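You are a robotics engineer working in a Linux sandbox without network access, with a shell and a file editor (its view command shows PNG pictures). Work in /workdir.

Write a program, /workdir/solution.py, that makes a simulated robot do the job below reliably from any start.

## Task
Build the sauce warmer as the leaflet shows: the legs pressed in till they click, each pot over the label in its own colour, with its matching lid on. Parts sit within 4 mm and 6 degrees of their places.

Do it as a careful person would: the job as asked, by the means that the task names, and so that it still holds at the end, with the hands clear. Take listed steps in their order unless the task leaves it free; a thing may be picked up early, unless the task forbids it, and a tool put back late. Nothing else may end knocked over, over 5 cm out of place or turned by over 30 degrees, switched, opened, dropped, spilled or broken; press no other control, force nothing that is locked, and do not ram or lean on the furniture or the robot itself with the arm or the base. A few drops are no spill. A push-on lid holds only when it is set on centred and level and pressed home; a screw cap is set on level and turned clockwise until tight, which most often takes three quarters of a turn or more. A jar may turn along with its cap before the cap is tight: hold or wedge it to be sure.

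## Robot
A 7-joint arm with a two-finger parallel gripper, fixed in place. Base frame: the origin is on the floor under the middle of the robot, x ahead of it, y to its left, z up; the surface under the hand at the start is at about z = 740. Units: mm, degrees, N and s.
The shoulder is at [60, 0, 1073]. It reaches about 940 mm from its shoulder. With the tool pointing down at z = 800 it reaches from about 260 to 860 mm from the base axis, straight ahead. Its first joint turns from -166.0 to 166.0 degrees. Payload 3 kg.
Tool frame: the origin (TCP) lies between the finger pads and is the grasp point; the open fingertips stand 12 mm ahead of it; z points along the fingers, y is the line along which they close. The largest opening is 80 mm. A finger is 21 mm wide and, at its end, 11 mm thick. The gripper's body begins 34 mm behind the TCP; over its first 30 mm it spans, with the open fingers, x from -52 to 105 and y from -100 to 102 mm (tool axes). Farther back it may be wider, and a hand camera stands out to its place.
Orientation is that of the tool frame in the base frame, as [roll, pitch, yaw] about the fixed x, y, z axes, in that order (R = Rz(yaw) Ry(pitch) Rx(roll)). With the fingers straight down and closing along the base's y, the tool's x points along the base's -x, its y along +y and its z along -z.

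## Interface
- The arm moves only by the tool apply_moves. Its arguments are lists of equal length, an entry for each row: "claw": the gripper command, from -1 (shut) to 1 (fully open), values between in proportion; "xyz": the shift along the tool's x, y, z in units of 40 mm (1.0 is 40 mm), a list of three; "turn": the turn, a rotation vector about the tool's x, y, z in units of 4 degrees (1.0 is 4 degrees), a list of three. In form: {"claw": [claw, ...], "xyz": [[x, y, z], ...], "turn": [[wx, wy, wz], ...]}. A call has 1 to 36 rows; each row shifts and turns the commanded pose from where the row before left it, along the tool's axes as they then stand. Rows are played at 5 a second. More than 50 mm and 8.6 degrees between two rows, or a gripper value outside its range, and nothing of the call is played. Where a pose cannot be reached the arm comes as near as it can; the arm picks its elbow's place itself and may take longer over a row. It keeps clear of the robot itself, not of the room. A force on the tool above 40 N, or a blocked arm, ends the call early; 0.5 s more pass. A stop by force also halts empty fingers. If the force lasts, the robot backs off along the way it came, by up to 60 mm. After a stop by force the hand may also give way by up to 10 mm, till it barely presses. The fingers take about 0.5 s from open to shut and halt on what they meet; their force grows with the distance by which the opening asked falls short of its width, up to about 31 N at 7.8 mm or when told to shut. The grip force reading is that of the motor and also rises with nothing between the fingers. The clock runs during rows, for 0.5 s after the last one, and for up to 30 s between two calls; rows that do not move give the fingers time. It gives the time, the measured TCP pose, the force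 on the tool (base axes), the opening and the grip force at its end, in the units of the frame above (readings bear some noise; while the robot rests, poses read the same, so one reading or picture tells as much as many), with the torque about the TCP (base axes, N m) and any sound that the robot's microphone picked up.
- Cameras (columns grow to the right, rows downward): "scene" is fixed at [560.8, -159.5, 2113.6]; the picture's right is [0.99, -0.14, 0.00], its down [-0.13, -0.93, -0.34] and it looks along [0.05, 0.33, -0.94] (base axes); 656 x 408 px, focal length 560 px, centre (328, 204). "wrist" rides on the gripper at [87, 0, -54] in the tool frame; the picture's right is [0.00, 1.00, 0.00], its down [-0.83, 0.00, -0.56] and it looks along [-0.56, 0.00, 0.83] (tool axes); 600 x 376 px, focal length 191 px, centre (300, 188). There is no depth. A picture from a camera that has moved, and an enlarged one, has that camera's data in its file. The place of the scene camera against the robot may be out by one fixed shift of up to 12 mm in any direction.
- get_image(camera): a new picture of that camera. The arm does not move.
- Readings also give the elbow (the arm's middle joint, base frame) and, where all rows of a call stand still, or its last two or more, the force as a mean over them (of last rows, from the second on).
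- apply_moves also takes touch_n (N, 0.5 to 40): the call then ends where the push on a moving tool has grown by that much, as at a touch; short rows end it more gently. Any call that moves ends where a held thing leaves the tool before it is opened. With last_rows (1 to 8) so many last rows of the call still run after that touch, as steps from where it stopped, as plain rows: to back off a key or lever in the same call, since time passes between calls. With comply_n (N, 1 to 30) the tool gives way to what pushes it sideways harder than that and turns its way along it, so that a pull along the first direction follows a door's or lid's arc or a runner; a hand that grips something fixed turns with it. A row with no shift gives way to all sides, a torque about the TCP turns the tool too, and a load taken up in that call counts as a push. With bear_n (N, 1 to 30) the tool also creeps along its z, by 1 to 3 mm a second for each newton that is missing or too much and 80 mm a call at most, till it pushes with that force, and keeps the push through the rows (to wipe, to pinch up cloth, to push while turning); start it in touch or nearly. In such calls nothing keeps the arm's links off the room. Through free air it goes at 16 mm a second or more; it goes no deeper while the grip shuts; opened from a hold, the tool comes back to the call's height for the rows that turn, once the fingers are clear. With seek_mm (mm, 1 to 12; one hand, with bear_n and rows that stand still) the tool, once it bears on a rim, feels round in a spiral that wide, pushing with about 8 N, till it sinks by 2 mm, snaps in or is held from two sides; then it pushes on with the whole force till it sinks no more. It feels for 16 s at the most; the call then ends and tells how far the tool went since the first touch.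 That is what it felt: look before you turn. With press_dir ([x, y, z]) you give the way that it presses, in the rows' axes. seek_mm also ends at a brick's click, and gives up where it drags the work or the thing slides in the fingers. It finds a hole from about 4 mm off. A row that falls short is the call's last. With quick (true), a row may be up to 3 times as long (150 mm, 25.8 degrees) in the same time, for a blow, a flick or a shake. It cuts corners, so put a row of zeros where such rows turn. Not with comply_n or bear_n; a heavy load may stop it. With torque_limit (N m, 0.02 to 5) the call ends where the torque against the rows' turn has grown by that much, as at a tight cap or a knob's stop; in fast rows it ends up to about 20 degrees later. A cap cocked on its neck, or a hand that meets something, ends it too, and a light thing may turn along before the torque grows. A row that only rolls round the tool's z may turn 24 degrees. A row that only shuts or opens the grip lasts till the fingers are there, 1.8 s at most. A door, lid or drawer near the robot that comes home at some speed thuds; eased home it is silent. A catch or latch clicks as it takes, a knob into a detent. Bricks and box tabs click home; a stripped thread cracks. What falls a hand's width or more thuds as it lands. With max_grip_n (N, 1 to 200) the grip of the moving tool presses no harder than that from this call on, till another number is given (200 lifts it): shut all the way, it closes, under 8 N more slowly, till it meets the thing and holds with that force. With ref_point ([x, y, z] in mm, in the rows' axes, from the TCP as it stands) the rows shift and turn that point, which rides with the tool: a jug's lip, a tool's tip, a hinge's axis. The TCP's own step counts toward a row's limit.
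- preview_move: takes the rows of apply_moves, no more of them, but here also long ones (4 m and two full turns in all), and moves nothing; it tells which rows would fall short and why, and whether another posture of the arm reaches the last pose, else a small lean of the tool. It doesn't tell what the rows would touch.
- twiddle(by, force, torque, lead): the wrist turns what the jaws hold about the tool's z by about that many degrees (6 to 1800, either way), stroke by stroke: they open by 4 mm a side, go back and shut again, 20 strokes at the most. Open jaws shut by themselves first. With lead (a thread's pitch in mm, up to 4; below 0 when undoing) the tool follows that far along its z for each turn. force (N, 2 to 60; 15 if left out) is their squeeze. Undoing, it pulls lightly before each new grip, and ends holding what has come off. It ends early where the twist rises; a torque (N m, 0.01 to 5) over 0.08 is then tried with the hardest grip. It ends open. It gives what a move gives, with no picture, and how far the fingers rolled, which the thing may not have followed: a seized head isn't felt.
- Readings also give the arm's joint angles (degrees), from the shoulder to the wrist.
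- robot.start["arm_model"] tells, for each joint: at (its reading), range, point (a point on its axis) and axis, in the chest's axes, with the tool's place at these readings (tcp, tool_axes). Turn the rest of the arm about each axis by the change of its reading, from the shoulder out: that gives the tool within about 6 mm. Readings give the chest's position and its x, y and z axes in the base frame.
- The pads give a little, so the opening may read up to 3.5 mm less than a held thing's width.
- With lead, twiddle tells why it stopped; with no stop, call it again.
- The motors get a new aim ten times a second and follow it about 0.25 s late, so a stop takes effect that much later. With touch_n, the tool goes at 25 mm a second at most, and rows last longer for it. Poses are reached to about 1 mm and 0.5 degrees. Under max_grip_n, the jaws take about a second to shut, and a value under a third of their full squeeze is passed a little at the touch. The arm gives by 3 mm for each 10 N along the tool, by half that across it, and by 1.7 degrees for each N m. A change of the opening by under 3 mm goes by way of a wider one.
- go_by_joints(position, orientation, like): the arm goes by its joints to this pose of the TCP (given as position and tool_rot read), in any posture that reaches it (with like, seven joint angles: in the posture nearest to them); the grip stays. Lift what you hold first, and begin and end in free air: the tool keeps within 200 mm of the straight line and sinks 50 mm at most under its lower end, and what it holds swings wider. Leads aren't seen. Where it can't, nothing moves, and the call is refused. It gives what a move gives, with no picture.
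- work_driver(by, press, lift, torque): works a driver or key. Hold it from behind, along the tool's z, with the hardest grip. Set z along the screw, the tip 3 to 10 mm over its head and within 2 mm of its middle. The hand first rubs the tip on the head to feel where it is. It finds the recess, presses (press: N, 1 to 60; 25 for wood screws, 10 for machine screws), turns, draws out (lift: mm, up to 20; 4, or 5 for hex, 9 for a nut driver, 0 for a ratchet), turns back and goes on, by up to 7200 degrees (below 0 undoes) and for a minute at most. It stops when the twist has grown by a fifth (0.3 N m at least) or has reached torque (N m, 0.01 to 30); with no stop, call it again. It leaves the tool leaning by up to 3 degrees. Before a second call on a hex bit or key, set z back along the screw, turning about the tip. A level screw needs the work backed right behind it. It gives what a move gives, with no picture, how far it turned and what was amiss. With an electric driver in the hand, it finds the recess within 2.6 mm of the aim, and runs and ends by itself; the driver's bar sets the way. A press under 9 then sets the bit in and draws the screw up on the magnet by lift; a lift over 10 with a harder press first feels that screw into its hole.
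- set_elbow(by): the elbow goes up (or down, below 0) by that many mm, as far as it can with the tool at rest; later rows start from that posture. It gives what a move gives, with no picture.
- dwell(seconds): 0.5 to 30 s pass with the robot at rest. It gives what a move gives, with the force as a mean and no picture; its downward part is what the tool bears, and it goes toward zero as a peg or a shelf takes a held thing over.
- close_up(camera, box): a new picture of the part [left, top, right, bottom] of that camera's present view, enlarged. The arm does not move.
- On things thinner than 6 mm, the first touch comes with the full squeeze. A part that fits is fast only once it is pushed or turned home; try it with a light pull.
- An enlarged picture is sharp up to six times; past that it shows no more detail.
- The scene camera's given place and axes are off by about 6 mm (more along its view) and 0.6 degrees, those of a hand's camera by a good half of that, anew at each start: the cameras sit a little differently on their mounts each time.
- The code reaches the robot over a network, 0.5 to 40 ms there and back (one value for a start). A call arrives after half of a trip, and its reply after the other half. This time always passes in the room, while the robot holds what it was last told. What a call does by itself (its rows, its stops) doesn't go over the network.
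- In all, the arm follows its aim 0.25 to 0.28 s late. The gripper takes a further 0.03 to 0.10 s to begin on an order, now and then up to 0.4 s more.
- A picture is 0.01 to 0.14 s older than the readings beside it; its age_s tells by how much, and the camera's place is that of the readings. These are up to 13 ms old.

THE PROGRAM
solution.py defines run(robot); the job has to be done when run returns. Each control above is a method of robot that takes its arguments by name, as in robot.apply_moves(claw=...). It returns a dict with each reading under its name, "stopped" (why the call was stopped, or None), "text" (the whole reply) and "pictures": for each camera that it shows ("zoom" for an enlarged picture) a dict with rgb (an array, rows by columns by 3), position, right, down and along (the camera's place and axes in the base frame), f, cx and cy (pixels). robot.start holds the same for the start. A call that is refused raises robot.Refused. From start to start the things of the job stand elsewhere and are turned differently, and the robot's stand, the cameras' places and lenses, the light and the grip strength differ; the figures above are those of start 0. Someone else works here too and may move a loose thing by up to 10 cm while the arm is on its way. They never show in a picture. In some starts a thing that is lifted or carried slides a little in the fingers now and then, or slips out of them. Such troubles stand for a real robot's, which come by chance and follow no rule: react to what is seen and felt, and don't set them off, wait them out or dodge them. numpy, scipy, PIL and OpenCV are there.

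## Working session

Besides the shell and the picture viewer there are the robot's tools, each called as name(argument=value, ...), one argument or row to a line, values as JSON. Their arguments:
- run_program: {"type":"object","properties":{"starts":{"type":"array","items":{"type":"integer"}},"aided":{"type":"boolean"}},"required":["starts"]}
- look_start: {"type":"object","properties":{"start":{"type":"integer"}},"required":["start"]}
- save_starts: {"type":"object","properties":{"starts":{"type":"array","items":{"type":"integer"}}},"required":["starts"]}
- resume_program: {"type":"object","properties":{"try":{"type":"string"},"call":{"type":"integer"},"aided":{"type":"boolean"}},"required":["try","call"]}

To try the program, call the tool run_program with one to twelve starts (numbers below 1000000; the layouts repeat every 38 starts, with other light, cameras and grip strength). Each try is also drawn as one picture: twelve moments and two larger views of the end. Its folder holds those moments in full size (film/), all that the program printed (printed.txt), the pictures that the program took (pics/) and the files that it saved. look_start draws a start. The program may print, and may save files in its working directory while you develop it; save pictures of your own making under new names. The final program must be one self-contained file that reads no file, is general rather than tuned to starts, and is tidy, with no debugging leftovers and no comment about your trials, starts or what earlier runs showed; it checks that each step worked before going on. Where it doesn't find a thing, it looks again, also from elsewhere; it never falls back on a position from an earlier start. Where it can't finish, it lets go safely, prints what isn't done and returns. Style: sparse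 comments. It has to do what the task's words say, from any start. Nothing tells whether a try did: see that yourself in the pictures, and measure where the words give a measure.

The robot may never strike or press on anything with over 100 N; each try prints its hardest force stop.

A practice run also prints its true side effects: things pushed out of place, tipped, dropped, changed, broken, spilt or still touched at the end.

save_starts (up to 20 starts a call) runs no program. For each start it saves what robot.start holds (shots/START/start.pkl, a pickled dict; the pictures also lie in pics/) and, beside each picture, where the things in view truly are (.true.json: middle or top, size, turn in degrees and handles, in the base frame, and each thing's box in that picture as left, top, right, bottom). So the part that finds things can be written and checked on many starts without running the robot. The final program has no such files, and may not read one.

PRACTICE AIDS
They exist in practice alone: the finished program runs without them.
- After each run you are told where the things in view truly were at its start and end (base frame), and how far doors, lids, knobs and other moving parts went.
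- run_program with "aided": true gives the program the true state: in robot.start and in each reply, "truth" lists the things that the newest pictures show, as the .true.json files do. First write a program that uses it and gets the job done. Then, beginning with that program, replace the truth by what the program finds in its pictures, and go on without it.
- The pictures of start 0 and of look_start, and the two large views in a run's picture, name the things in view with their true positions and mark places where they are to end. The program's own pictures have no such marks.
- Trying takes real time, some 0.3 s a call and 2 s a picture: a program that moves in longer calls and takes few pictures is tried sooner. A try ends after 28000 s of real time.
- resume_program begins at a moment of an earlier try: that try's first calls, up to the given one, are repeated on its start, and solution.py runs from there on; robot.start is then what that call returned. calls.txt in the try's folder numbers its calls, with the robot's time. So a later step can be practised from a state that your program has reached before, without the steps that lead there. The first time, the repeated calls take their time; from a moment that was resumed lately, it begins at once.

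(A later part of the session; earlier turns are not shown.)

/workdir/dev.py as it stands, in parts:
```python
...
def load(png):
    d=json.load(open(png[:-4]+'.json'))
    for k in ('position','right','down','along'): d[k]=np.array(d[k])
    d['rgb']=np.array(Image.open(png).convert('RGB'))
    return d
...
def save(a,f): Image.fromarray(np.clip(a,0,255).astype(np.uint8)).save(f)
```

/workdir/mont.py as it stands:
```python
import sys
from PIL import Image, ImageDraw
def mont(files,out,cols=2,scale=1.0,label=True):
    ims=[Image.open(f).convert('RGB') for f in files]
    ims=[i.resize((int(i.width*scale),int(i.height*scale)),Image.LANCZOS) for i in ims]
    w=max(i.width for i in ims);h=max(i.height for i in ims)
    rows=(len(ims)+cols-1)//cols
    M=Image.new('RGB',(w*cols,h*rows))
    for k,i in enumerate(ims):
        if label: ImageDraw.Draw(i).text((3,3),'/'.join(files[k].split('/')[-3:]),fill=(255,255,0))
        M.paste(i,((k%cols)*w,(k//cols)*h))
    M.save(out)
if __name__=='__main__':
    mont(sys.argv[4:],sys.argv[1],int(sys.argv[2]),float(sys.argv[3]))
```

resume_program(
  try="007_start37",
  call=49,
)

```text
start 37: the program ran to its end; ended at 100 s after 56 calls; force stops 1, the hardest at 40 N; side effects: wm leg0 is still touched; picture: runs/012_start37/film.png
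truly, at the start (base frame, mm): slate base middle [404.0, 410.0, 751.0], turned -46.0 degrees; warmer plate middle [155.0, 677.0, 758.0], turned 46.0 degrees; tealight middle [647.0, 343.0, 752.0], turned 26.0 degrees; red sauce pot middle [701.0, 183.0, 769.0], turned -36.0 degrees; red pot lid middle [552.0, 437.0, 755.0], turned 95.0 degrees; tealight middle [394.0, 584.0, 748.0], turned 168.0 degrees; black sauce pot middle [811.0, 350.0, 765.0], turned -119.0 degrees; black pot lid middle [566.0, 148.0, 759.0], turned 135.0 degrees; tealight middle [798.0, 152.0, 748.0], turned -35.0 degrees; pink sauce pot middle [333.0, 251.0, 765.0], turned -150.0 degrees; pink pot lid middle [634.0, 235.0, 759.0], turned 31.0 degrees; warmer leg middle [173.0, 536.0, 800.0], turned 136.0 degrees; warmer leg middle [214.0, 580.0, 800.0], turned 136.0 degrees; warmer leg middle [255.0, 623.0, 800.0], turned 136.0 degrees; warmer leg middle [297.0, 667.0, 800.0], turned 136.0 degrees; green leg tray middle [180.0, 653.0, 753.0], turned -44.0 degrees
truly, at the end (base frame, mm): slate base middle [405.0, 410.0, 751.0], turned -46.0 degrees; warmer plate middle [155.0, 677.0, 758.0], turned 46.0 degrees; tealight middle [468.0, 357.0, 764.0], turned 25.0 degrees; red sauce pot middle [701.0, 183.0, 769.0], turned -36.0 degrees; red pot lid middle [552.0, 437.0, 755.0], turned 95.0 degrees; tealight middle [410.0, 416.0, 764.0], turned 167.0 degrees; black sauce pot middle [811.0, 350.0, 765.0], turned -119.0 degrees; black pot lid middle [566.0, 148.0, 759.0], turned 135.0 degrees; tealight middle [798.0, 152.0, 748.0], turned -35.0 degrees; pink sauce pot middle [333.0, 251.0, 765.0], turned -150.0 degrees; pink pot lid middle [634.0, 235.0, 759.0], turned 31.0 degrees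; warmer leg middle [299.0, 480.0, 814.0], turned 136.0 degrees; warmer leg middle [214.0, 580.0, 800.0], turned 136.0 degrees; warmer leg middle [255.0, 623.0, 800.0], turned 136.0 degrees; warmer leg middle [297.0, 667.0, 800.0], turned 136.0 degrees; green leg tray middle [180.0, 653.0, 753.0], turned -44.0 degrees
. 0. 0.] [0. 0. 0.] F [-0.4, -1.0, 1.6] T [-0.07, 0.03, -0.04] gap 11.0 37.4 stopped in row 2: the force on the tool changed by as much a t 73.9 {}
]
finger_gap: 11.0
grip_force: 36.9
joint angles: [58.8, 21.7, 4.3, 130.8, -4.2, 25.8, 21.3]
elbow: [155.6, 167.6, 1337.0]
joints allow a turn about the tool's z of: [140.0, -270.0]
the tool went since the first touch: [-0.5, 1.8, -14.4]
chest position: [-0.0, -0.1, 1072.8]
chest axes: [[1.0, 0.0, 0.0], [0.0, 1.0, 0.0], [0.0, 0.0, 1.0]]
heard: snap
stops so far: 1, the hardest at 40 N
stopped in row 4: it sank and bears again, or is held from two sides; the commanded pose is now the measured one [  1.54   0.56 -10.3 ]
go [300.6 481.4 854.7] err [-0.3  0.2 -0.6] [0.  0.1 0. ] F [-0.5, -0.1, -0.8] T [0.01, -0.02, 0.01] gap 11.0 37.2 None t 83.6 {'heard': 'pop'}
fine 4 [ 0.24  0.36 -0.2 ]
go [299.6 481.  843.5] err [0. 0. 0.] [0. 0. 0.] F [0.2, -0.5, 1.6] T [-0.01, 0.0, 0.0] gap 11.0 37.3 stopped in row 5: the force on the tool changed by as much a t 89.5 {}
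go [299.6 481.  842.7] err [-0.1 -0.5  0.7] [-0.2 -0.2 -0. ] F [-0.2, 1.2, 3.0] T [0.12, -0.01, 0.01] gap 11.0 36.6 None t 90.6 {'mean force': [0.03, 1.55, 2.62]}
go [299.6 481.  841.9] err [-0.1 -0.4  1.5] [-0.1 -0.1 -0. ] F [-0.4, -0.2, 2.4] T [0.03, 0.02, -0.01] gap 11.0 37.0 None t 91.7 {'mean force': [-0.3, 0.54, 2.97]}
go [299.6 481.  841.1] err [-0.3 -0.3  2.3] [ 0.1 -0.1  0.1] F [0.9, 0.3, 3.9] T [-0.02, -0.07, -0.02] gap 11.0 37.5 None t 92.9 {'mean force': [1.13, -0.17, 4.99]}
go [299.6 481.  840.3] err [-0.4 -0.2  3. ] [ 0.1 -0.1  0.1] F [1.2, -1.0, 7.0] T [-0.07, -0.05, 0.0] gap 11.0 36.8 None t 94.0 {'mean force': [0.76, -0.92, 7.02]}
go [299.6 481.  839.5] err [-0.4 -0.1  3.8] [ 0.1 -0.1  0.1] F [1.1, -0.7, 7.8] T [-0.03, -0.02, 0.04] gap 11.0 37.2 None t 95.1 {'mean force': [0.83, -0.74, 6.91]}
go [299.6 481.  838.7] err [-0.1 -0.3  4.6] [-0.1 -0.1 -0. ] F [-0.7, -0.7, 8.9] T [0.02, 0.08, -0.03] gap 11.0 36.7 None t 96.2 {'mean force': [-0.26, 0.3, 8.83]}
go [299.6 481.  837.9] err [-0.3 -0.4  5.4] [-0.1 -0.3 -0. ] F [0.0, -0.6, 12.2] T [-0.02, -0.04, 0.03] gap 11.0 36.7 None t 97.4 {'mean force': [0.46, 0.24, 11.11]}
go [299.6 481.  837.1] err [-0.3 -0.3  6.2] [ 0.  -0.2  0. ] F [0.2, -0.4, 12.9] T [-0.08, -0.02, -0.01] gap 11.0 36.9 None t 98.5 {'mean force': [0.31, -0.71, 13.2]}
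go [299.6 481.  836.3] err [-0.3 -0.3  7. ] [ 0.  -0.2  0. ] F [0.0, -0.7, 13.0] T [-0.09, 0.02, 0.02] gap 11.0 36.8 None t 99.7 {'mean force': [0.28, -0.25, 12.77]}
```

```bash
cd /workdir; ls; cat dev.py; cat lib0.py; cat runs/012_start37/printed.txt | head -80
```

```text
dev.py
lib0.py
mont.py
pics
runs
shots
solution.py
start0
t_cal.py
t_cal2.py
t_col.py
t_geo.py
t_hand.py
tmp
import numpy as np, json, cv2, glob, pickle
from PIL import Image
np.set_printoptions(suppress=True,precision=2,linewidth=200)
def load(png):
    d=json.load(open(png[:-4]+'.json'))
    for k in ('position','right','down','along'): d[k]=np.array(d[k])
    d['rgb']=np.array(Image.open(png).convert('RGB'))
    return d
def proj(c,P):
    q=(np.asarray(P,float)-c['position'])@np.array([c['right'],c['down'],c['along']]).T
    return np.stack([c['cx']+c['f']*q[...,0]/q[...,2],c['cy']+c['f']*q[...,1]/q[...,2]],-1)
def ray(c,u,v):
    return c['along']+c['right']*(u-c['cx'])/c['f']+c['down']*(v-c['cy'])/c['f']
def back(c,u,v,z):
    d=ray(c,u,v); return c['position']+d*(z-c['position'][2])/d[2]
def rect(c,ctr,yaw,z,hw,hh,res):
    x,y=np.meshgrid(np.arange(-hw,hw,res),-np.arange(-hh,hh,res))
    cs,sn=np.cos(np.radians(yaw)),np.sin(np.radians(yaw))
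    P=np.stack([ctr[0]+cs*x-sn*y,ctr[1]+sn*x+cs*y,np.full_like(x,z)],-1)
    uv=(proj(c,P)-0.5).astype(np.float32)
    return cv2.remap(c['rgb'],uv[...,0],uv[...,1],cv2.INTER_CUBIC)
def save(a,f): Image.fromarray(np.clip(a,0,255).astype(np.uint8)).save(f)
import numpy as np, json, pickle
from scipy.spatial.transform import Rotation as Rot
np.set_printoptions(suppress=True,precision=2,linewidth=200)
def down(yaw):
    c,s=np.cos(np.radians(yaw)),np.sin(np.radians(yaw))
    return np.array([[-c,-s,0],[-s,c,0],[0,0,-1.]])
class Arm:
    def __init__(s,robot):
        s.robot=robot; s.read(robot.start); s.claw=1.0; s.cp=s.p.copy(); s.cR=s.R.copy()
    def read(s,r):
        s.r=r; s.p=np.array(r['position']); s.R=Rot.from_euler('xyz',r['tool_rot'],degrees=True).as_matrix()
    def go(s,p,R=None,claw=None,step=45,hold=0,rebase=False,show=True,**kw):
        if rebase: s.cp=s.p.copy(); s.cR=s.R.copy()
        p=np.array(p,float); R=s.cR if R is None else R
        if claw is not None: s.claw=claw
        w=Rot.from_matrix(s.cR.T@R).as_rotvec(degrees=True)
        n=int(max(1,np.ceil(np.linalg.norm(p-s.cp)/step),np.ceil(np.linalg.norm(w)/8)))
        X=[];T=[];Rk=s.cR
        for i in range(n):
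            X.append((Rk.T@(p-s.cp)/n/40).tolist());T.append((w/n/4).tolist());Rk=Rk@Rot.from_rotvec(w/n,degrees=True).as_matrix()
        X+=[[0,0,0]]*hold;T+=[[0,0,0]]*hold
        for i in range(0,len(X),36):
            r=s.robot.apply_moves(claw=[s.claw]*len(X[i:i+36]),xyz=X[i:i+36],turn=T[i:i+36],**kw)
            s.read(r)
            if r["stopped"]: p=s.p.copy(); R=s.R.copy(); break
        s.cp=p;s.cR=R
        if show: print('go',p,'err',s.p-p,Rot.from_matrix(R.T@s.R).as_rotvec(degrees=True),'F',r['ft_force'],'T',r['wrist_torque'],'gap',r['finger_gap'],r['grip_force'],str(r['stopped'])[:60],'t',r['t'],{k:v for k,v in r.items() if k not in KNOWN and 'stopped' not in k})
        return r
KNOWN={'stopped', 'text', 't', 'position', 'tool_rot', 'ft_force', 'wrist_torque', 'finger_gap', 'grip_force', 'joint angles', 'elbow', "joints allow a turn about the tool's z of", 'chest position', 'chest axes', 'truth', 'pictures','stops so far'}
def fine(a,p,R,tol=0.3):
    p=np.array(p,float)
    a.go(p,R,show=False)
    for i in range(5):
        e=p-a.p
        if np.linalg.norm(e[:2])<tol: break
        a.go(a.cp+e*0.8,R,show=False)
    print('fine',i,a.p-p)
def B(x,y,z=0):
    return np.array([403.96,409.98,762])+Rot.from_euler('z',-45.66,degrees=True).apply([x,y,z])
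def up(a,dz,**k): return a.go(a.cp+[0,0,dz],**k)
go [299.06 480.84 882.  ] err [-0.36  0.36  1.3 ] [-0.2 -0.2 -0. ] F [-0.9, 0.4, -0.9] T [-0.04, -0.01, 0.01] gap 11.0 37.1 None t 44.1 {}
fine 4 [-0.26 -0.83 -0.2 ]
go [300.38 479.36 831.72] err [-1.18  0.44  1.18] [-0.1 -0.3 -0. ] F [0.5, 1.1, -1.1] T [0.1, -0.06, -0.01] gap 11.0 36.9 None t 50.2 {}
off (1, 0) [ 0.14 -1.04 -7.1 ]
fine 3 [0.11 0.25 0.2 ]
go [300.2 482.4 843.5] err [0. 0. 0.] [0. 0. 0.] F [0.7, -0.2, -0.5] T [0.01, -0.01, 0.0] gap 11.0 36.7 stopped in row 3: the force on the tool changed by as much a t 55.1 {}
off (0, 1.3) [1.14 1.56 3.5 ]
fine 4 [-0.27  0.24  0.2 ]
go [297.7 482.4 844.2] err [0. 0. 0.] [0. 0. 0.] F [-0.1, -0.8, 1.1] T [-0.03, 0.01, -0.01] gap 11.0 37.3 stopped in row 3: the force on the tool changed by as much a t 61.5 {}
off (-1.7, 0) [-1.36  1.56  4.2 ]
fine 4 [0.39 0.76 0.1 ]
go [298.  480.1 844. ] err [0. 0. 0.] [0. 0. 0.] F [-0.8, -0.5, 1.0] T [-0.03, 0.02, 0.02] gap 11.0 37.2 stopped in row 3: the force on the tool changed by as much a t 67.8 {}
off (0, -2.3) [-1.06 -0.74  4.  ]
fine 4 [0.2  0.34 1.9 ]
go [301.  479.4 843.9] err [0. 0. 0.] [0. 0. 0.] F [-0.4, -1.0, 1.6] T [-0.07, 0.03, -0.04] gap 11.0 37.4 stopped in row 2: the force on the tool changed by as much a t 73.9 {}
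]
finger_gap: 11.0
grip_force: 36.9
joint angles: [58.8, 21.7, 4.3, 130.8, -4.2, 25.8, 21.3]
elbow: [155.6, 167.6, 1337.0]
joints allow a turn about the tool's z of: [140.0, -270.0]
the tool went since the first touch: [-0.5, 1.8, -14.4]
chest position: [-0.0, -0.1, 1072.8]
chest axes: [[1.0, 0.0, 0.0], [0.0, 1.0, 0.0], [0.0, 0.0, 1.0]]
heard: snap
stops so far: 1, the hardest at 40 N
stopped in row 4: it sank and bears again, or is held from two sides; the commanded pose is now the measured one [  1.54   0.56 -10.3 ]
go [300.6 481.4 854.7] err [-0.3  0.2 -0.6] [0.  0.1 0. ] F [-0.5, -0.1, -0.8] T [0.01, -0.02, 0.01] gap 11.0 37.2 None t 83.6 {'heard': 'pop'}
fine 4 [ 0.24  0.36 -0.2 ]
go [299.6 481.  843.5] err [0. 0. 0.] [0. 0. 0.] F [0.2, -0.5, 1.6] T [-0.01, 0.0, 0.0] gap 11.0 37.3 stopped in row 5: the force on the tool changed by as much a t 89.5 {}
go [299.6 481.  842.7] err [-0.1 -0.5  0.7] [-0.2 -0.2 -0. ] F [-0.2, 1.2, 3.0] T [0.12, -0.01, 0.01] gap 11.0 36.6 None t 90.6 {'mean force': [0.03, 1.55, 2.62]}
go [299.6 481.  841.9] err [-0.1 -0.4  1.5] [-0.1 -0.1 -0. ] F [-0.4, -0.2, 2.4] T [0.03, 0.02, -0.01] gap 11.0 37.0 None t 91.7 {'mean force': [-0.3, 0.54, 2.97]}
go [299.6 481.  841.1] err [-0.3 -0.3  2.3] [ 0.1 -0.1  0.1] F [0.9, 0.3, 3.9] T [-0.02, -0.07, -0.02] gap 11.0 37.5 None t 92.9 {'mean force': [1.13, -0.17, 4.99]}
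go [299.6 481.  840.3] err [-0.4 -0.2  3. ] [ 0.1 -0.1  0.1] F [1.2, -1.0, 7.0] T [-0.07, -0.05, 0.0] gap 11.0 36.8 None t 94.0 {'mean force': [0.76, -0.92, 7.02]}
go [299.6 481.  839.5] err [-0.4 -0.1  3.8] [ 0.1 -0.1  0.1] F [1.1, -0.7, 7.8] T [-0.03, -0.02, 0.04] gap 11.0 37.2 None t 95.1 {'mean force': [0.83, -0.74, 6.91]}
go [299.6 481.  838.7] err [-0.1 -0.3  4.6] [-0.1 -0.1 -0. ] F [-0.7, -0.7, 8.9] T [0.02, 0.08, -0.03] gap 11.0 36.7 None t 96.2 {'mean force': [-0.26, 0.3, 8.83]}
go [299.6 481.  837.9] err [-0.3 -0.4  5.4] [-0.1 -0.3 -0. ] F [0.0, -0.6, 12.2] T [-0.02, -0.04, 0.03] gap 11.0 36.7 None t 97.4 {'mean force': [0.46, 0.24, 11.11]}
go [299.6 481.  837.1] err [-0.3 -0.3  6.2] [ 0.  -0.2  0. ] F [0.2, -0.4, 12.9] T [-0.08, -0.02, -0.01] gap 11.0 36.9 None t 98.5 {'mean force': [0.31, -0.71, 13.2]}
go [299.6 481.  836.3] err [-0.3 -0.3  7. ] [ 0.  -0.2  0. ] F [0.0, -0.7, 13.0] T [-0.09, 0.02, 0.02] gap 11.0 36.8 None t 99.7 {'mean force': [0.28, -0.25, 12.77]}
```

```bash
cd /workdir; cat t_cal.py; cat solution.py; ls runs; ls runs/011_start38 runs/011_start38/pics
```

```text
from dev import *
import sys
from scipy.spatial.transform import Rotation as Rot
from scipy.optimize import least_squares
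from scipy.ndimage import map_coordinates, gaussian_filter1d
def circ(x,y,r,n):
    a=np.linspace(0,2*np.pi,n,endpoint=False); N=np.c_[np.cos(a),np.sin(a),0*a]
    return np.array([x,y,0])+r*N,N
def seg(a,b,nr,n):
    t=np.linspace(0.08,0.92,n)[:,None]; return np.r_[a,0]*(1-t)+np.r_[b,0]*t,np.tile(np.r_[nr,0],(n,1))
def model(g):
    hx,y0,hy,hr,wx,wr,lx,lw,ly,lh=g
    F=[]
    for sx in (-1,1):
        for sy in (-1,1): F.append((*circ(sx*hx,y0+sy*hy,hr,32),1))
    for k in (-1,0,1):
        F.append((*circ(k*wx,y0,wr,40),1))
        x=k*lx
        F+= [(*seg([x-lw,ly+s*lh],[x+lw,ly+s*lh],[0,s],16),-1) for s in (-1,1)]
        F+= [(*seg([x+s*lw,ly-lh],[x+s*lw,ly+lh],[s,0],6),-1) for s in (-1,1)]
    F+=[(*seg([-145,63.5],[145,63.5],[0,1],30),1)]
    return np.vstack([f[0] for f in F]),np.vstack([f[1] for f in F]),np.concatenate([[f[2]]*len(f[0]) for f in F])
def corr(c,m):
    R=np.array([c['right'],c['down'],c['along']]).T
    R2=R@Rot.from_rotvec(m[3:],degrees=True).as_matrix()
    return dict(c,position=c['position']+R@m[:3],right=R2[:,0],down=R2[:,1],along=R2[:,2])
def place(P,b,vec=False):
    return P@Rot.from_euler('z',b[2],degrees=True).as_matrix().T+(0 if vec else np.array([b[0],b[1],b[3]]))
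def measure(c,P,N,pol,w):
    s=np.linspace(-w,w,41)
    uv=proj(c,P[:,None]+s[None,:,None]*N[:,None])
    g=np.sqrt(c['rgb'].astype(float).mean(2))
    I=map_coordinates(g,[uv[...,1]-.5,uv[...,0]-.5],order=1,cval=np.nan)
    D=gaussian_filter1d(I,2,axis=1,order=1)*pol[:,None]
    ok=np.isfinite(D).all(1); D=np.nan_to_num(D); k=D.argmax(1); ok&=(k>1)&(k<39)&(D.max(1)>0.03); k=np.clip(k,1,39); i=np.arange(len(k))
    a,b,d=D[i,k-1],D[i,k],D[i,k+1]; off=np.clip(0.5*(a-d)/(a-2*b+d-1e-9),-1,1)
    Q=P+N*(s[k]+off*(s[1]-s[0]))[:,None]
    u=proj(c,Q); t=proj(c,Q+np.cross([0,0,1],N))-u; m=np.c_[t[:,1],-t[:,0]]; m/=np.linalg.norm(m,axis=1)[:,None]
    return ok,u,m
def solve(cams,b0,freeg=True,freef=False):
    g0=np.array([124,8.5,34.5,6.25,82,20,82,39.5,-49.5,10])
    x=np.r_[b0,762,np.zeros(6),g0,np.zeros(2)]
    for w in (5,4,3,2,1.5,1.5):
        P,N,pol=model(x[10:20])
        M=[measure(corr(c,x[4:10]),place(P,x),place(N,x,True),pol,w) for c in cams]
        def res(x,raw=False):
            P=place(model(x[10:20])[0],x)
            r=[]
            for c,(ok,u,m) in zip(cams,M):
                cc=corr(c,x[4:10]); cc['f']=c['f']*(1+x[20]/100)
                r.append((((proj(cc,P)-u)*m).sum(1))[ok])
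            if raw: return r
            return np.concatenate(r+[(x[10:20]-g0)*(0.3 if w<3 and freeg else 30),[(x[3]-762)*30],x[20:]*(0.1 if freef else 100)])
        x=least_squares(res,x,loss='soft_l1' if w>2.5 else 'cauchy',f_scale=0.4).x
    print('base',x[:4],'mount',x[4:10],'\ngeom',x[10:20],x[20:],'\nmad',np.array([np.median(abs(r)) for r in res(x,True)]))
    return x
if __name__=='__main__':
    fs=[f for f in sorted(glob.glob('runs/005_start37/pics/*.png'))[2:] if 'scene' not in f][:-1]
    cams=[load(f) for f in fs]
    solve(cams,[404,410,-46]); solve(cams,[404,410,-46],freef=True)
import numpy as np, json, pickle
from scipy.spatial.transform import Rotation as Rot
np.set_printoptions(suppress=True,precision=2,linewidth=200)
def down(yaw):
    c,s=np.cos(np.radians(yaw)),np.sin(np.radians(yaw))
    return np.array([[-c,-s,0],[-s,c,0],[0,0,-1.]])
class Arm:
    def __init__(s,robot):
        s.robot=robot; s.read(robot.start); s.claw=1.0; s.cp=s.p.copy(); s.cR=s.R.copy()
    def read(s,r):
        s.r=r; s.p=np.array(r['position']); s.R=Rot.from_euler('xyz',r['tool_rot'],degrees=True).as_matrix()
    def go(s,p,R=None,claw=None,step=45,hold=0,rebase=False,show=True,**kw):
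        if rebase: s.cp=s.p.copy(); s.cR=s.R.copy()
        p=np.array(p,float); R=s.cR if R is None else R
        if claw is not None: s.claw=claw
        w=Rot.from_matrix(s.cR.T@R).as_rotvec(degrees=True)
        n=int(max(1,np.ceil(np.linalg.norm(p-s.cp)/step),np.ceil(np.linalg.norm(w)/8)))
        X=[];T=[];Rk=s.cR
        for i in range(n):
            X.append((Rk.T@(p-s.cp)/n/40).tolist());T.append((w/n/4).tolist());Rk=Rk@Rot.from_rotvec(w/n,degrees=True).as_matrix()
        X+=[[0,0,0]]*hold;T+=[[0,0,0]]*hold
        for i in range(0,len(X),36):
            r=s.robot.apply_moves(claw=[s.claw]*len(X[i:i+36]),xyz=X[i:i+36],turn=T[i:i+36],**kw)
            s.read(r)
            if r["stopped"]: p=s.p.copy(); R=s.R.copy(); break
        s.cp=p;s.cR=R
        if show: print('go',p,'err',s.p-p,Rot.from_matrix(R.T@s.R).as_rotvec(degrees=True),'F',r['ft_force'],'T',r['wrist_torque'],'gap',r['finger_gap'],r['grip_force'],str(r['stopped'])[:60],'t',r['t'],{k:v for k,v in r.items() if k not in KNOWN and 'stopped' not in k})
        return r
KNOWN={'stopped', 'text', 't', 'position', 'tool_rot', 'ft_force', 'wrist_torque', 'finger_gap', 'grip_force', 'joint angles', 'elbow', "joints allow a turn about the tool's z of", 'chest position', 'chest axes', 'truth', 'pictures','stops so far'}
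def fine(a,p,R,tol=0.3):
    p=np.array(p,float)
    a.go(p,R,show=False)
    for i in range(5):
        e=p-a.p
        if np.linalg.norm(e[:2])<tol: break
        a.go(a.cp+e*0.8,R,show=False)
    print('fine',i,a.p-p)
def B(x,y,z=0):
    return np.array([403.96,409.98,762])+Rot.from_euler('z',-45.66,degrees=True).apply([x,y,z])
def up(a,dz,**k): return a.go(a.cp+[0,0,dz],**k)
def run(robot):
    a=Arm(robot); a.claw=-1
    R=down(45)
    a.go(B(-124,-25.5,120),R)
    for off in ((1,0),(0,1.3),(-1.7,0),(0,-2.3)):
        fine(a,B(-124+off[0],-25.5+off[1],82),R)
        r=up(a,-11,touch_n=6,step=2)
        print('off',off,a.p-B(-124,-25.5,78))
        a.go(B(-124+off[0],-25.5+off[1],84),R,show=False)
    fine(a,B(-124+2.5,-25.5,80),R)
    up(a,-6,touch_n=3,step=1)
    r=robot.apply_moves(claw=[-1]*4,xyz=[[0,0,0]]*4,turn=[[0,0,0]]*4,bear_n=8,seek_mm=5); a.read(r); print(r['text'][-500:], a.p-B(-124,-25.5,78))
    a.cp=a.p.copy(); a.cR=a.R.copy()
    up(a,25,step=3)
    fine(a,B(-124,-25.5,82),R)
    up(a,-14,touch_n=10,step=2)
    for i in range(9): up(a,-0.8,hold=2)
002_start1
004_start1
005_start37
006_start37
007_start37
008_start37
009_start37
010_start37
011_start38
011_start40
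011_start44
011_start46
011_start49
011_start55
011_start59
011_start62
011_start64
011_start67
011_start72
011_start73
012_start37
runs/011_start38:
calls.txt
film
film.png
pics
printed.txt
solution.py
truth.json

runs/011_start38/pics:
000_scene.json
000_scene.png
000_wrist.json
000_wrist.png
003_wrist.json
003_wrist.png
004_scene.json
004_scene.png
006_wrist.json
006_wrist.png
008_wrist.json
008_wrist.png
011_wrist.json
011_wrist.png
013_wrist.json
013_wrist.png
015_wrist.json
015_wrist.png
018_zoom.json
018_zoom.png
020_zoom.json
020_zoom.png
023_zoom.json
023_zoom.png
025_zoom.json
025_zoom.png
028_zoom.json
028_zoom.png
```

View /workdir/start0/pics/000_scene.png

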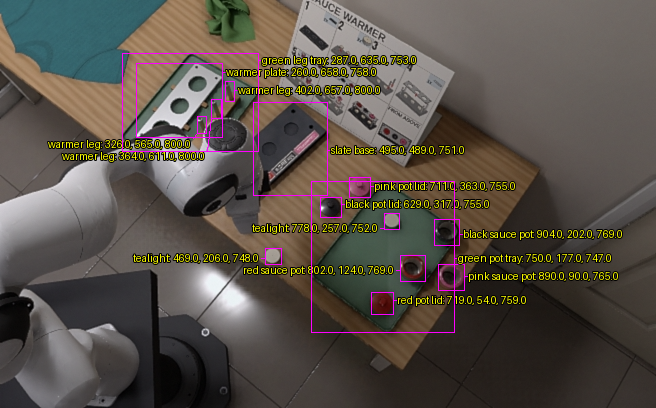

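```bash
cd /workdir
python3 mont.py tmp/m.png 3 1 runs/011_start38/pics/00{3,6,8}_wrist.png runs/011_start38/pics/01{1,3,5}_wrist.png; cat runs/011_start38/truth.json | head -c 2500; echo; cat runs/011_start38/solution.py | tail -50; python3 -c "
import pickle;d=pickle.load(open('shots/0/start.pkl','rb'));print(d.keys());print(d['arm_model'])"
```

```text
[{"name": "slate base", "centre": [495.0, 489.0, 751.0], "size": [290.0, 127.0, 22.0], "yaw": 38.0, "tilt": 0, "foot_top_z": [740.0, 762.0]}, {"name": "warmer plate", "centre": [260.0, 658.0, 758.0], "size": [270.0, 90.0, 5.0], "yaw": 51.0, "tilt": 0, "foot_top_z": [756.0, 761.0]}, {"name": "tealight", "centre": [410.0, 295.0, 748.0], "size": [37.0, 37.0, 16.0], "yaw": -176.0, "tilt": 0, "foot_top_z": [740.0, 756.0]}, {"name": "red sauce pot", "centre": [802.0, 124.0, 769.0], "size": [58.0, 58.0, 50.0], "yaw": 135.0, "tilt": 0, "foot_top_z": [744.0, 794.0]}, {"name": "red pot lid", "centre": [719.0, 54.0, 759.0], "size": [53.0, 53.0, 30.0], "yaw": 116.0, "tilt": 0, "foot_top_z": [744.0, 774.0]}, {"name": "tealight", "centre": [469.0, 206.0, 748.0], "size": [37.0, 37.0, 16.0], "yaw": -68.0, "tilt": 0, "foot_top_z": [740.0, 756.0]}, {"name": "black sauce pot", "centre": [904.0, 202.0, 769.0], "size": [58.0, 58.0, 50.0], "yaw": 155.0, "tilt": 0, "foot_top_z": [744.0, 794.0]}, {"name": "black pot lid", "centre": [629.0, 317.0, 755.0], "size": [53.0, 53.0, 30.0], "yaw": 173.0, "tilt": 0, "foot_top_z": [740.0, 770.0]}, {"name": "tealight", "centre": [778.0, 257.0, 752.0], "size": [37.0, 37.0, 16.0], "yaw": -116.0, "tilt": 0, "foot_top_z": [744.0, 760.0]}, {"name": "pink sauce pot", "centre": [890.0, 90.0, 765.0], "size": [58.0, 58.0, 50.0], "yaw": -122.0, "tilt": 0, "foot_top_z": [740.0, 790.0]}, {"name": "pink pot lid", "centre":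 [711.0, 363.0, 755.0], "size": [53.0, 53.0, 30.0], "yaw": 164.0, "tilt": 0, "foot_top_z": [740.0, 770.0]}, {"name": "warmer leg", "centre": [288.0, 518.0, 800.0], "size": [12.0, 12.0, 104.0], "yaw": 141.0, "tilt": 0, "foot_top_z": [748.0, 852.0]}, {"name": "warmer leg", "centre": [326.0, 565.0, 800.0], "size": [12.0, 12.0, 104.0], "yaw": 141.0, "tilt": 0, "foot_top_z": [748.0, 852.0]}, {"name": "warmer leg", "centre": [364.0, 611.0, 800.0], "size": [12.0, 12.0, 104.0], "yaw": 141.0, "tilt": 0, "foot_top_z": [748.0, 852.0]}, {"name": "warmer leg", "centre": [402.0, 657.0, 800.0], "size": [12.0, 12.0, 104.0], "yaw": 141.0, "tilt": 0, "foot_top_z": [748.0, 852.0]}, {"name": "green pot tray", "centre": [750.0, 177.0, 747.0], "size": [240.0, 320.0, 14.0], "yaw": -45.0, "tilt": 0, "foot_top_z": [740.0, 754.0]}, {"name": "green leg tray", "centre": [287.0, 635.0, 753.0], "size": [240.0, 320.0, 26.0], "yaw": -39.0, "tilt": 0, "foot_top_z": [740.0, 766.0]}, {"name": "warmer leaflet", "centre": [752.0, 617.0, 873.0], "size": [420.0, 193.0, 265.0
        if rebase: s.cp=s.p.copy(); s.cR=s.R.copy()
        p=np.array(p,float); R=s.cR if R is None else R
        if claw is not None: s.claw=claw
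        w=Rot.from_matrix(s.cR.T@R).as_rotvec(degrees=True)
        n=int(max(1,np.ceil(np.linalg.norm(p-s.cp)/step),np.ceil(np.linalg.norm(w)/8)))
        X=[];T=[];Rk=s.cR
        for i in range(n):
            X.append((Rk.T@(p-s.cp)/n/40).tolist());T.append((w/n/4).tolist());Rk=Rk@Rot.from_rotvec(w/n,degrees=True).as_matrix()
        X+=[[0,0,0]]*hold;T+=[[0,0,0]]*hold
        for i in range(0,len(X),36):
            r=s.robot.apply_moves(claw=[s.claw]*len(X[i:i+36]),xyz=X[i:i+36],turn=T[i:i+36],**kw)
            s.read(r)
            if r["stopped"]: p=s.p.copy(); R=s.R.copy(); break
        s.cp=p;s.cR=R
        if show: print('go',p,'err',s.p-p,Rot.from_matrix(R.T@s.R).as_rotvec(degrees=True),'F',r['ft_force'],'T',r['wrist_torque'],'gap',r['finger_gap'],r['grip_force'],str(r['stopped'])[:60],'t',r['t'],{k:v for k,v in r.items() if k not in KNOWN and 'stopped' not in k})
        return r
KNOWN={'stopped', 'text', 't', 'position', 'tool_rot', 'ft_force', 'wrist_torque', 'finger_gap', 'grip_force', 'joint angles', 'elbow', "joints allow a turn about the tool's z of", 'chest position', 'chest axes', 'truth', 'pictures','stops so far'}
def fine(a,p,R,tol=0.3):
    p=np.array(p,float)
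    a.go(p,R,show=False)
    for i in range(5):
        e=p-a.p
        if np.linalg.norm(e[:2])<tol: break
        a.go(a.cp+e*0.8,R,show=False)
    print('fine',i,a.p-p)
def B(x,y,z=0):
    return np.array([403.96,409.98,762])+Rot.from_euler('z',-45.66,degrees=True).apply([x,y,z])
def up(a,dz,**k): return a.go(a.cp+[0,0,dz],**k)
def run(robot):
    a=Arm(robot)
    c=robot.start['pictures']['scene']
    p=c['position']+c['along']*(740-c['position'][2])/c['along'][2]
    az0=np.degrees(np.arctan2(p[1],p[0]-60))
    truth={}
    def note(r):
        for t in r['truth']: truth[(t['name'],tuple(t['centre']))]=t
    note(robot.start)
    a.go([a.p[0],a.p[1],1100],show=False)
    for d,r in ((35,440),(0,440),(-35,440),(-25,650),(0,650),(25,650)):
        az=az0+d
        a.go([60+r*np.cos(np.radians(az)),r*np.sin(np.radians(az)),1090],down(az),hold=2,show=False)
        note(robot.get_image(camera='wrist'))
        if d==35: note(robot.get_image(camera='scene'))
    b=[t for t in truth.values() if t['name']=='slate base'][0]['centre']
    az=np.degrees(np.arctan2(b[1],b[0]-60))
    for dyaw,z,back in ((0,1000,0),(-80,960,30),(0,920,50),(90,940,30),(180,1020,50)):
        R=down(az+dyaw)
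        a.go(np.array([b[0],b[1],z])-back*np.array([np.cos(np.radians(az)),np.sin(np.radians(az)),0]),R,hold=2,show=False)
        note(robot.close_up(camera='wrist',box=[120,10,480,235]))
    json.dump(list(truth.values()),open('truth.json','w'))
dict_keys(['stopped', 'text', 't', 'position', 'tool_rot', 'ft_force', 'wrist_torque', 'finger_gap', 'grip_force', 'joint angles', 'elbow', 'chest position', 'chest axes', 'pictures', 'arm_model'])
{'at': [36.08, -5.95, 0.02, 138.17, 0.0, 47.78, 36.1], 'range': [[-164.0, 164.0], [-99.0, 99.0], [-164.0, 164.0], [6.0, 174.0], [-164.0, 164.0], [-33.0, 179.0], [-209.0, 119.0]], 'point': [[60.0, 0.0, 0.0], [60.0, 0.0, 0.0], [33.5, -19.3, 314.3], [99.8, 29.1, 322.8], [374.4, 229.3, 125.9], [374.4, 229.3, 125.9], [445.5, 281.1, 18.9]], 'axis': [[0.0, 0.0, 1.0], [-0.5889, 0.8082, 0.0], [-0.0837, -0.061, 0.9946], [-0.5892, 0.808, 0.0], [0.5983, 0.4363, -0.6721], [-0.5892, 0.808, -0.0001], [0.0, -0.0001, -1.0]], 'slides': [False, False, False, False, False, False, False], 'tcp': [445.5, 281.1, -81.1], 'tool_axes': [[-1.0, 0.0, 0.0], [0.0, 1.0, -0.0001], [0.0, -0.0001, -1.0]]}
```

View /workdir/tmp/m.png

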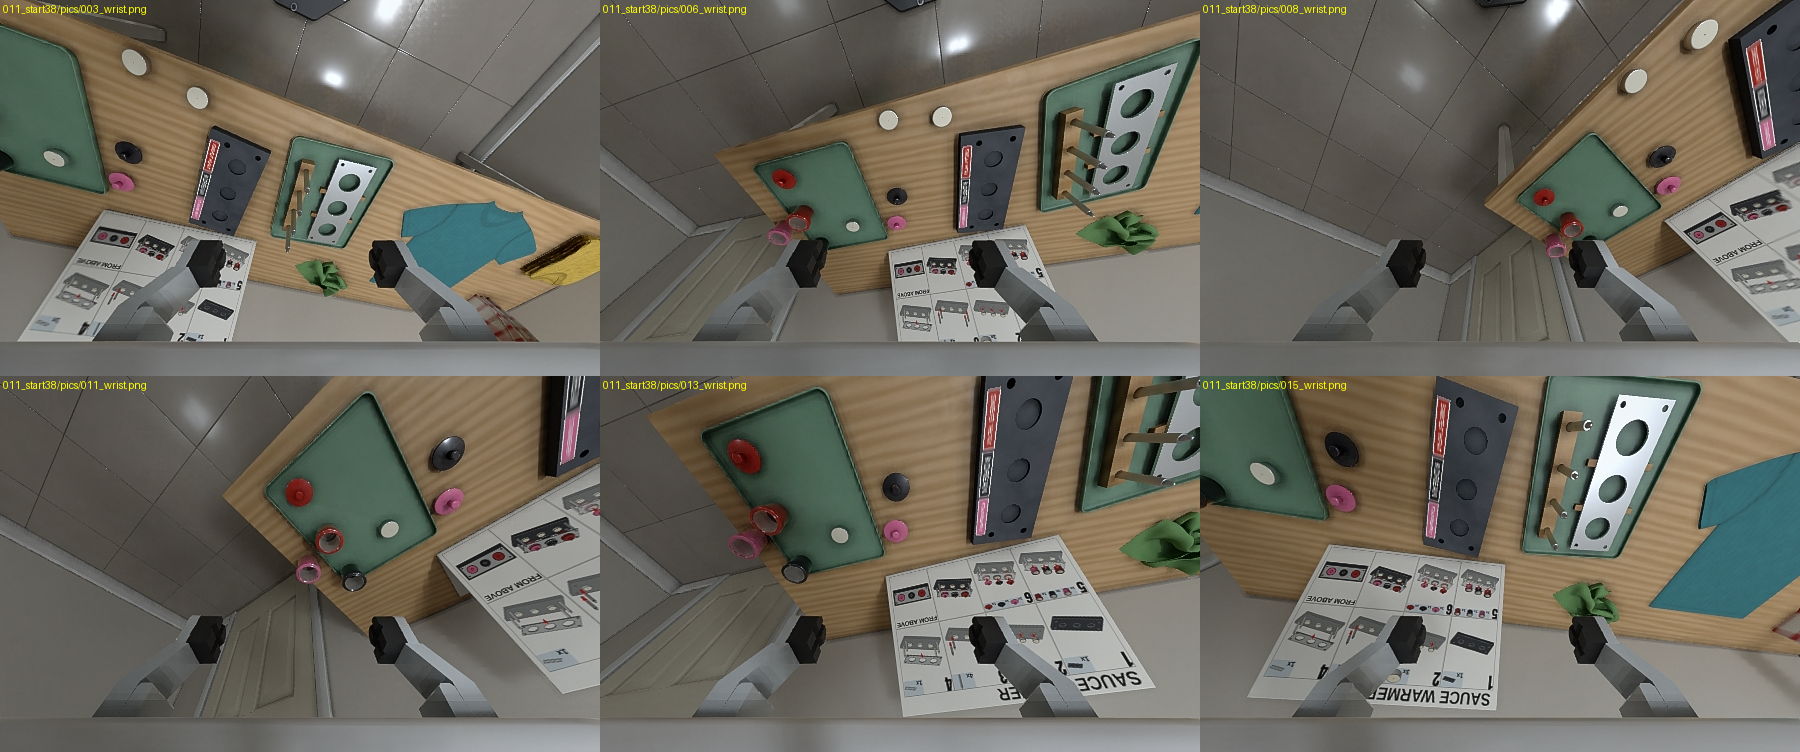

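```bash
cd /workdir; cat > lay.py <<'E'
from dev import *
import os
def layout(s):
    T={}
    fs=glob.glob(f'shots/{s%38}/pics/*.true.json')+glob.glob(f'shots/{s%38}/*.true.json')
    for f in fs:
        d=json.load(open(f)); d=d if isinstance(d,list) else d.get('things',d)
        for t in d: T[(t['name'],tuple(t['centre']))]=t
    for f in glob.glob('runs/*/truth.json'):
        if int(f.split('start')[1].split('/')[0])%38==s%38:
            for t in json.load(open(f)): T[(t['name'],tuple(t['centre']))]=t
    return list(T.values())
if __name__=='__main__':
    import matplotlib
E
python3 - <<'E'
from lay import *
import cv2
ims=[]
for s in range(38):
    L=layout(s); N={t['name']:t for t in L}
    im=np.full((300,330,3),255,np.uint8)
    b=N['slate base']
    ref=N.get('green pot tray') or N['green leg tray']
    lt=N['green leg tray']; 
    a=np.arctan2(b['centre'][1],b['centre'][0]-60)
    def P(p):
        x,y=p[0]-60,p[1]; u=x*np.cos(a)+y*np.sin(a); v=-x*np.sin(a)+y*np.cos(a)
        return (int(165-v/4),int(290-u/4))
    for t in L:
        c=np.array(t['centre'][:2]);sz=np.array(t['size'][:2])/2;y=np.radians(t['yaw']);R=np.array([[np.cos(y),-np.sin(y)],[np.sin(y),np.cos(y)]])
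        n=t['name']
        col=(200,0,0) if 'red' in n else (255,100,200) if 'pink' in n else (0,150,0) if 'green' in n else (200,170,0) if 'tea' in n else (0,0,255) if 'leaf' in n else (0,0,0)
        if abs(sz[0]-sz[1])<1: cv2.circle(im,P(c),int(sz[0]/4+.5),col,1 if 'sauce' in n else -1)
        else:
            q=[P(c+R@(sz*k)) for k in ((-1,-1),(1,-1),(1,1),(-1,1))]
            cv2.polylines(im,[np.array(q)],True,col,1)
            if 'base' in n or 'leaf' in n: cv2.line(im,q[0],q[1],col,3)
    cv2.circle(im,(165,290),785//4,(180,180,180),1)
    cv2.putText(im,f'{s} n{len(L)}',(3,14),0,.5,(0,0,0),1)
    ims.append(im)
ims+= [np.full_like(im,255)]*2
save(np.vstack([np.hstack(ims[i*5:i*5+5]) for i in range(4)]),'tmp/l1.png')
save(np.vstack([np.hstack(ims[20+i*5:20+i*5+5]) for i in range(4)]),'tmp/l2.png')
E
```

```text
Traceback (most recent call last):
  File "<stdin>", line 9, in <module>
KeyError: 'green leg tray'
```

View /workdir/tmp/l1.png

```text
The path /workdir/tmp/l1.png does not exist. Please provide a valid path.
```

View /workdir/tmp/l2.png

```text
The path /workdir/tmp/l2.png does not exist. Please provide a valid path.
```

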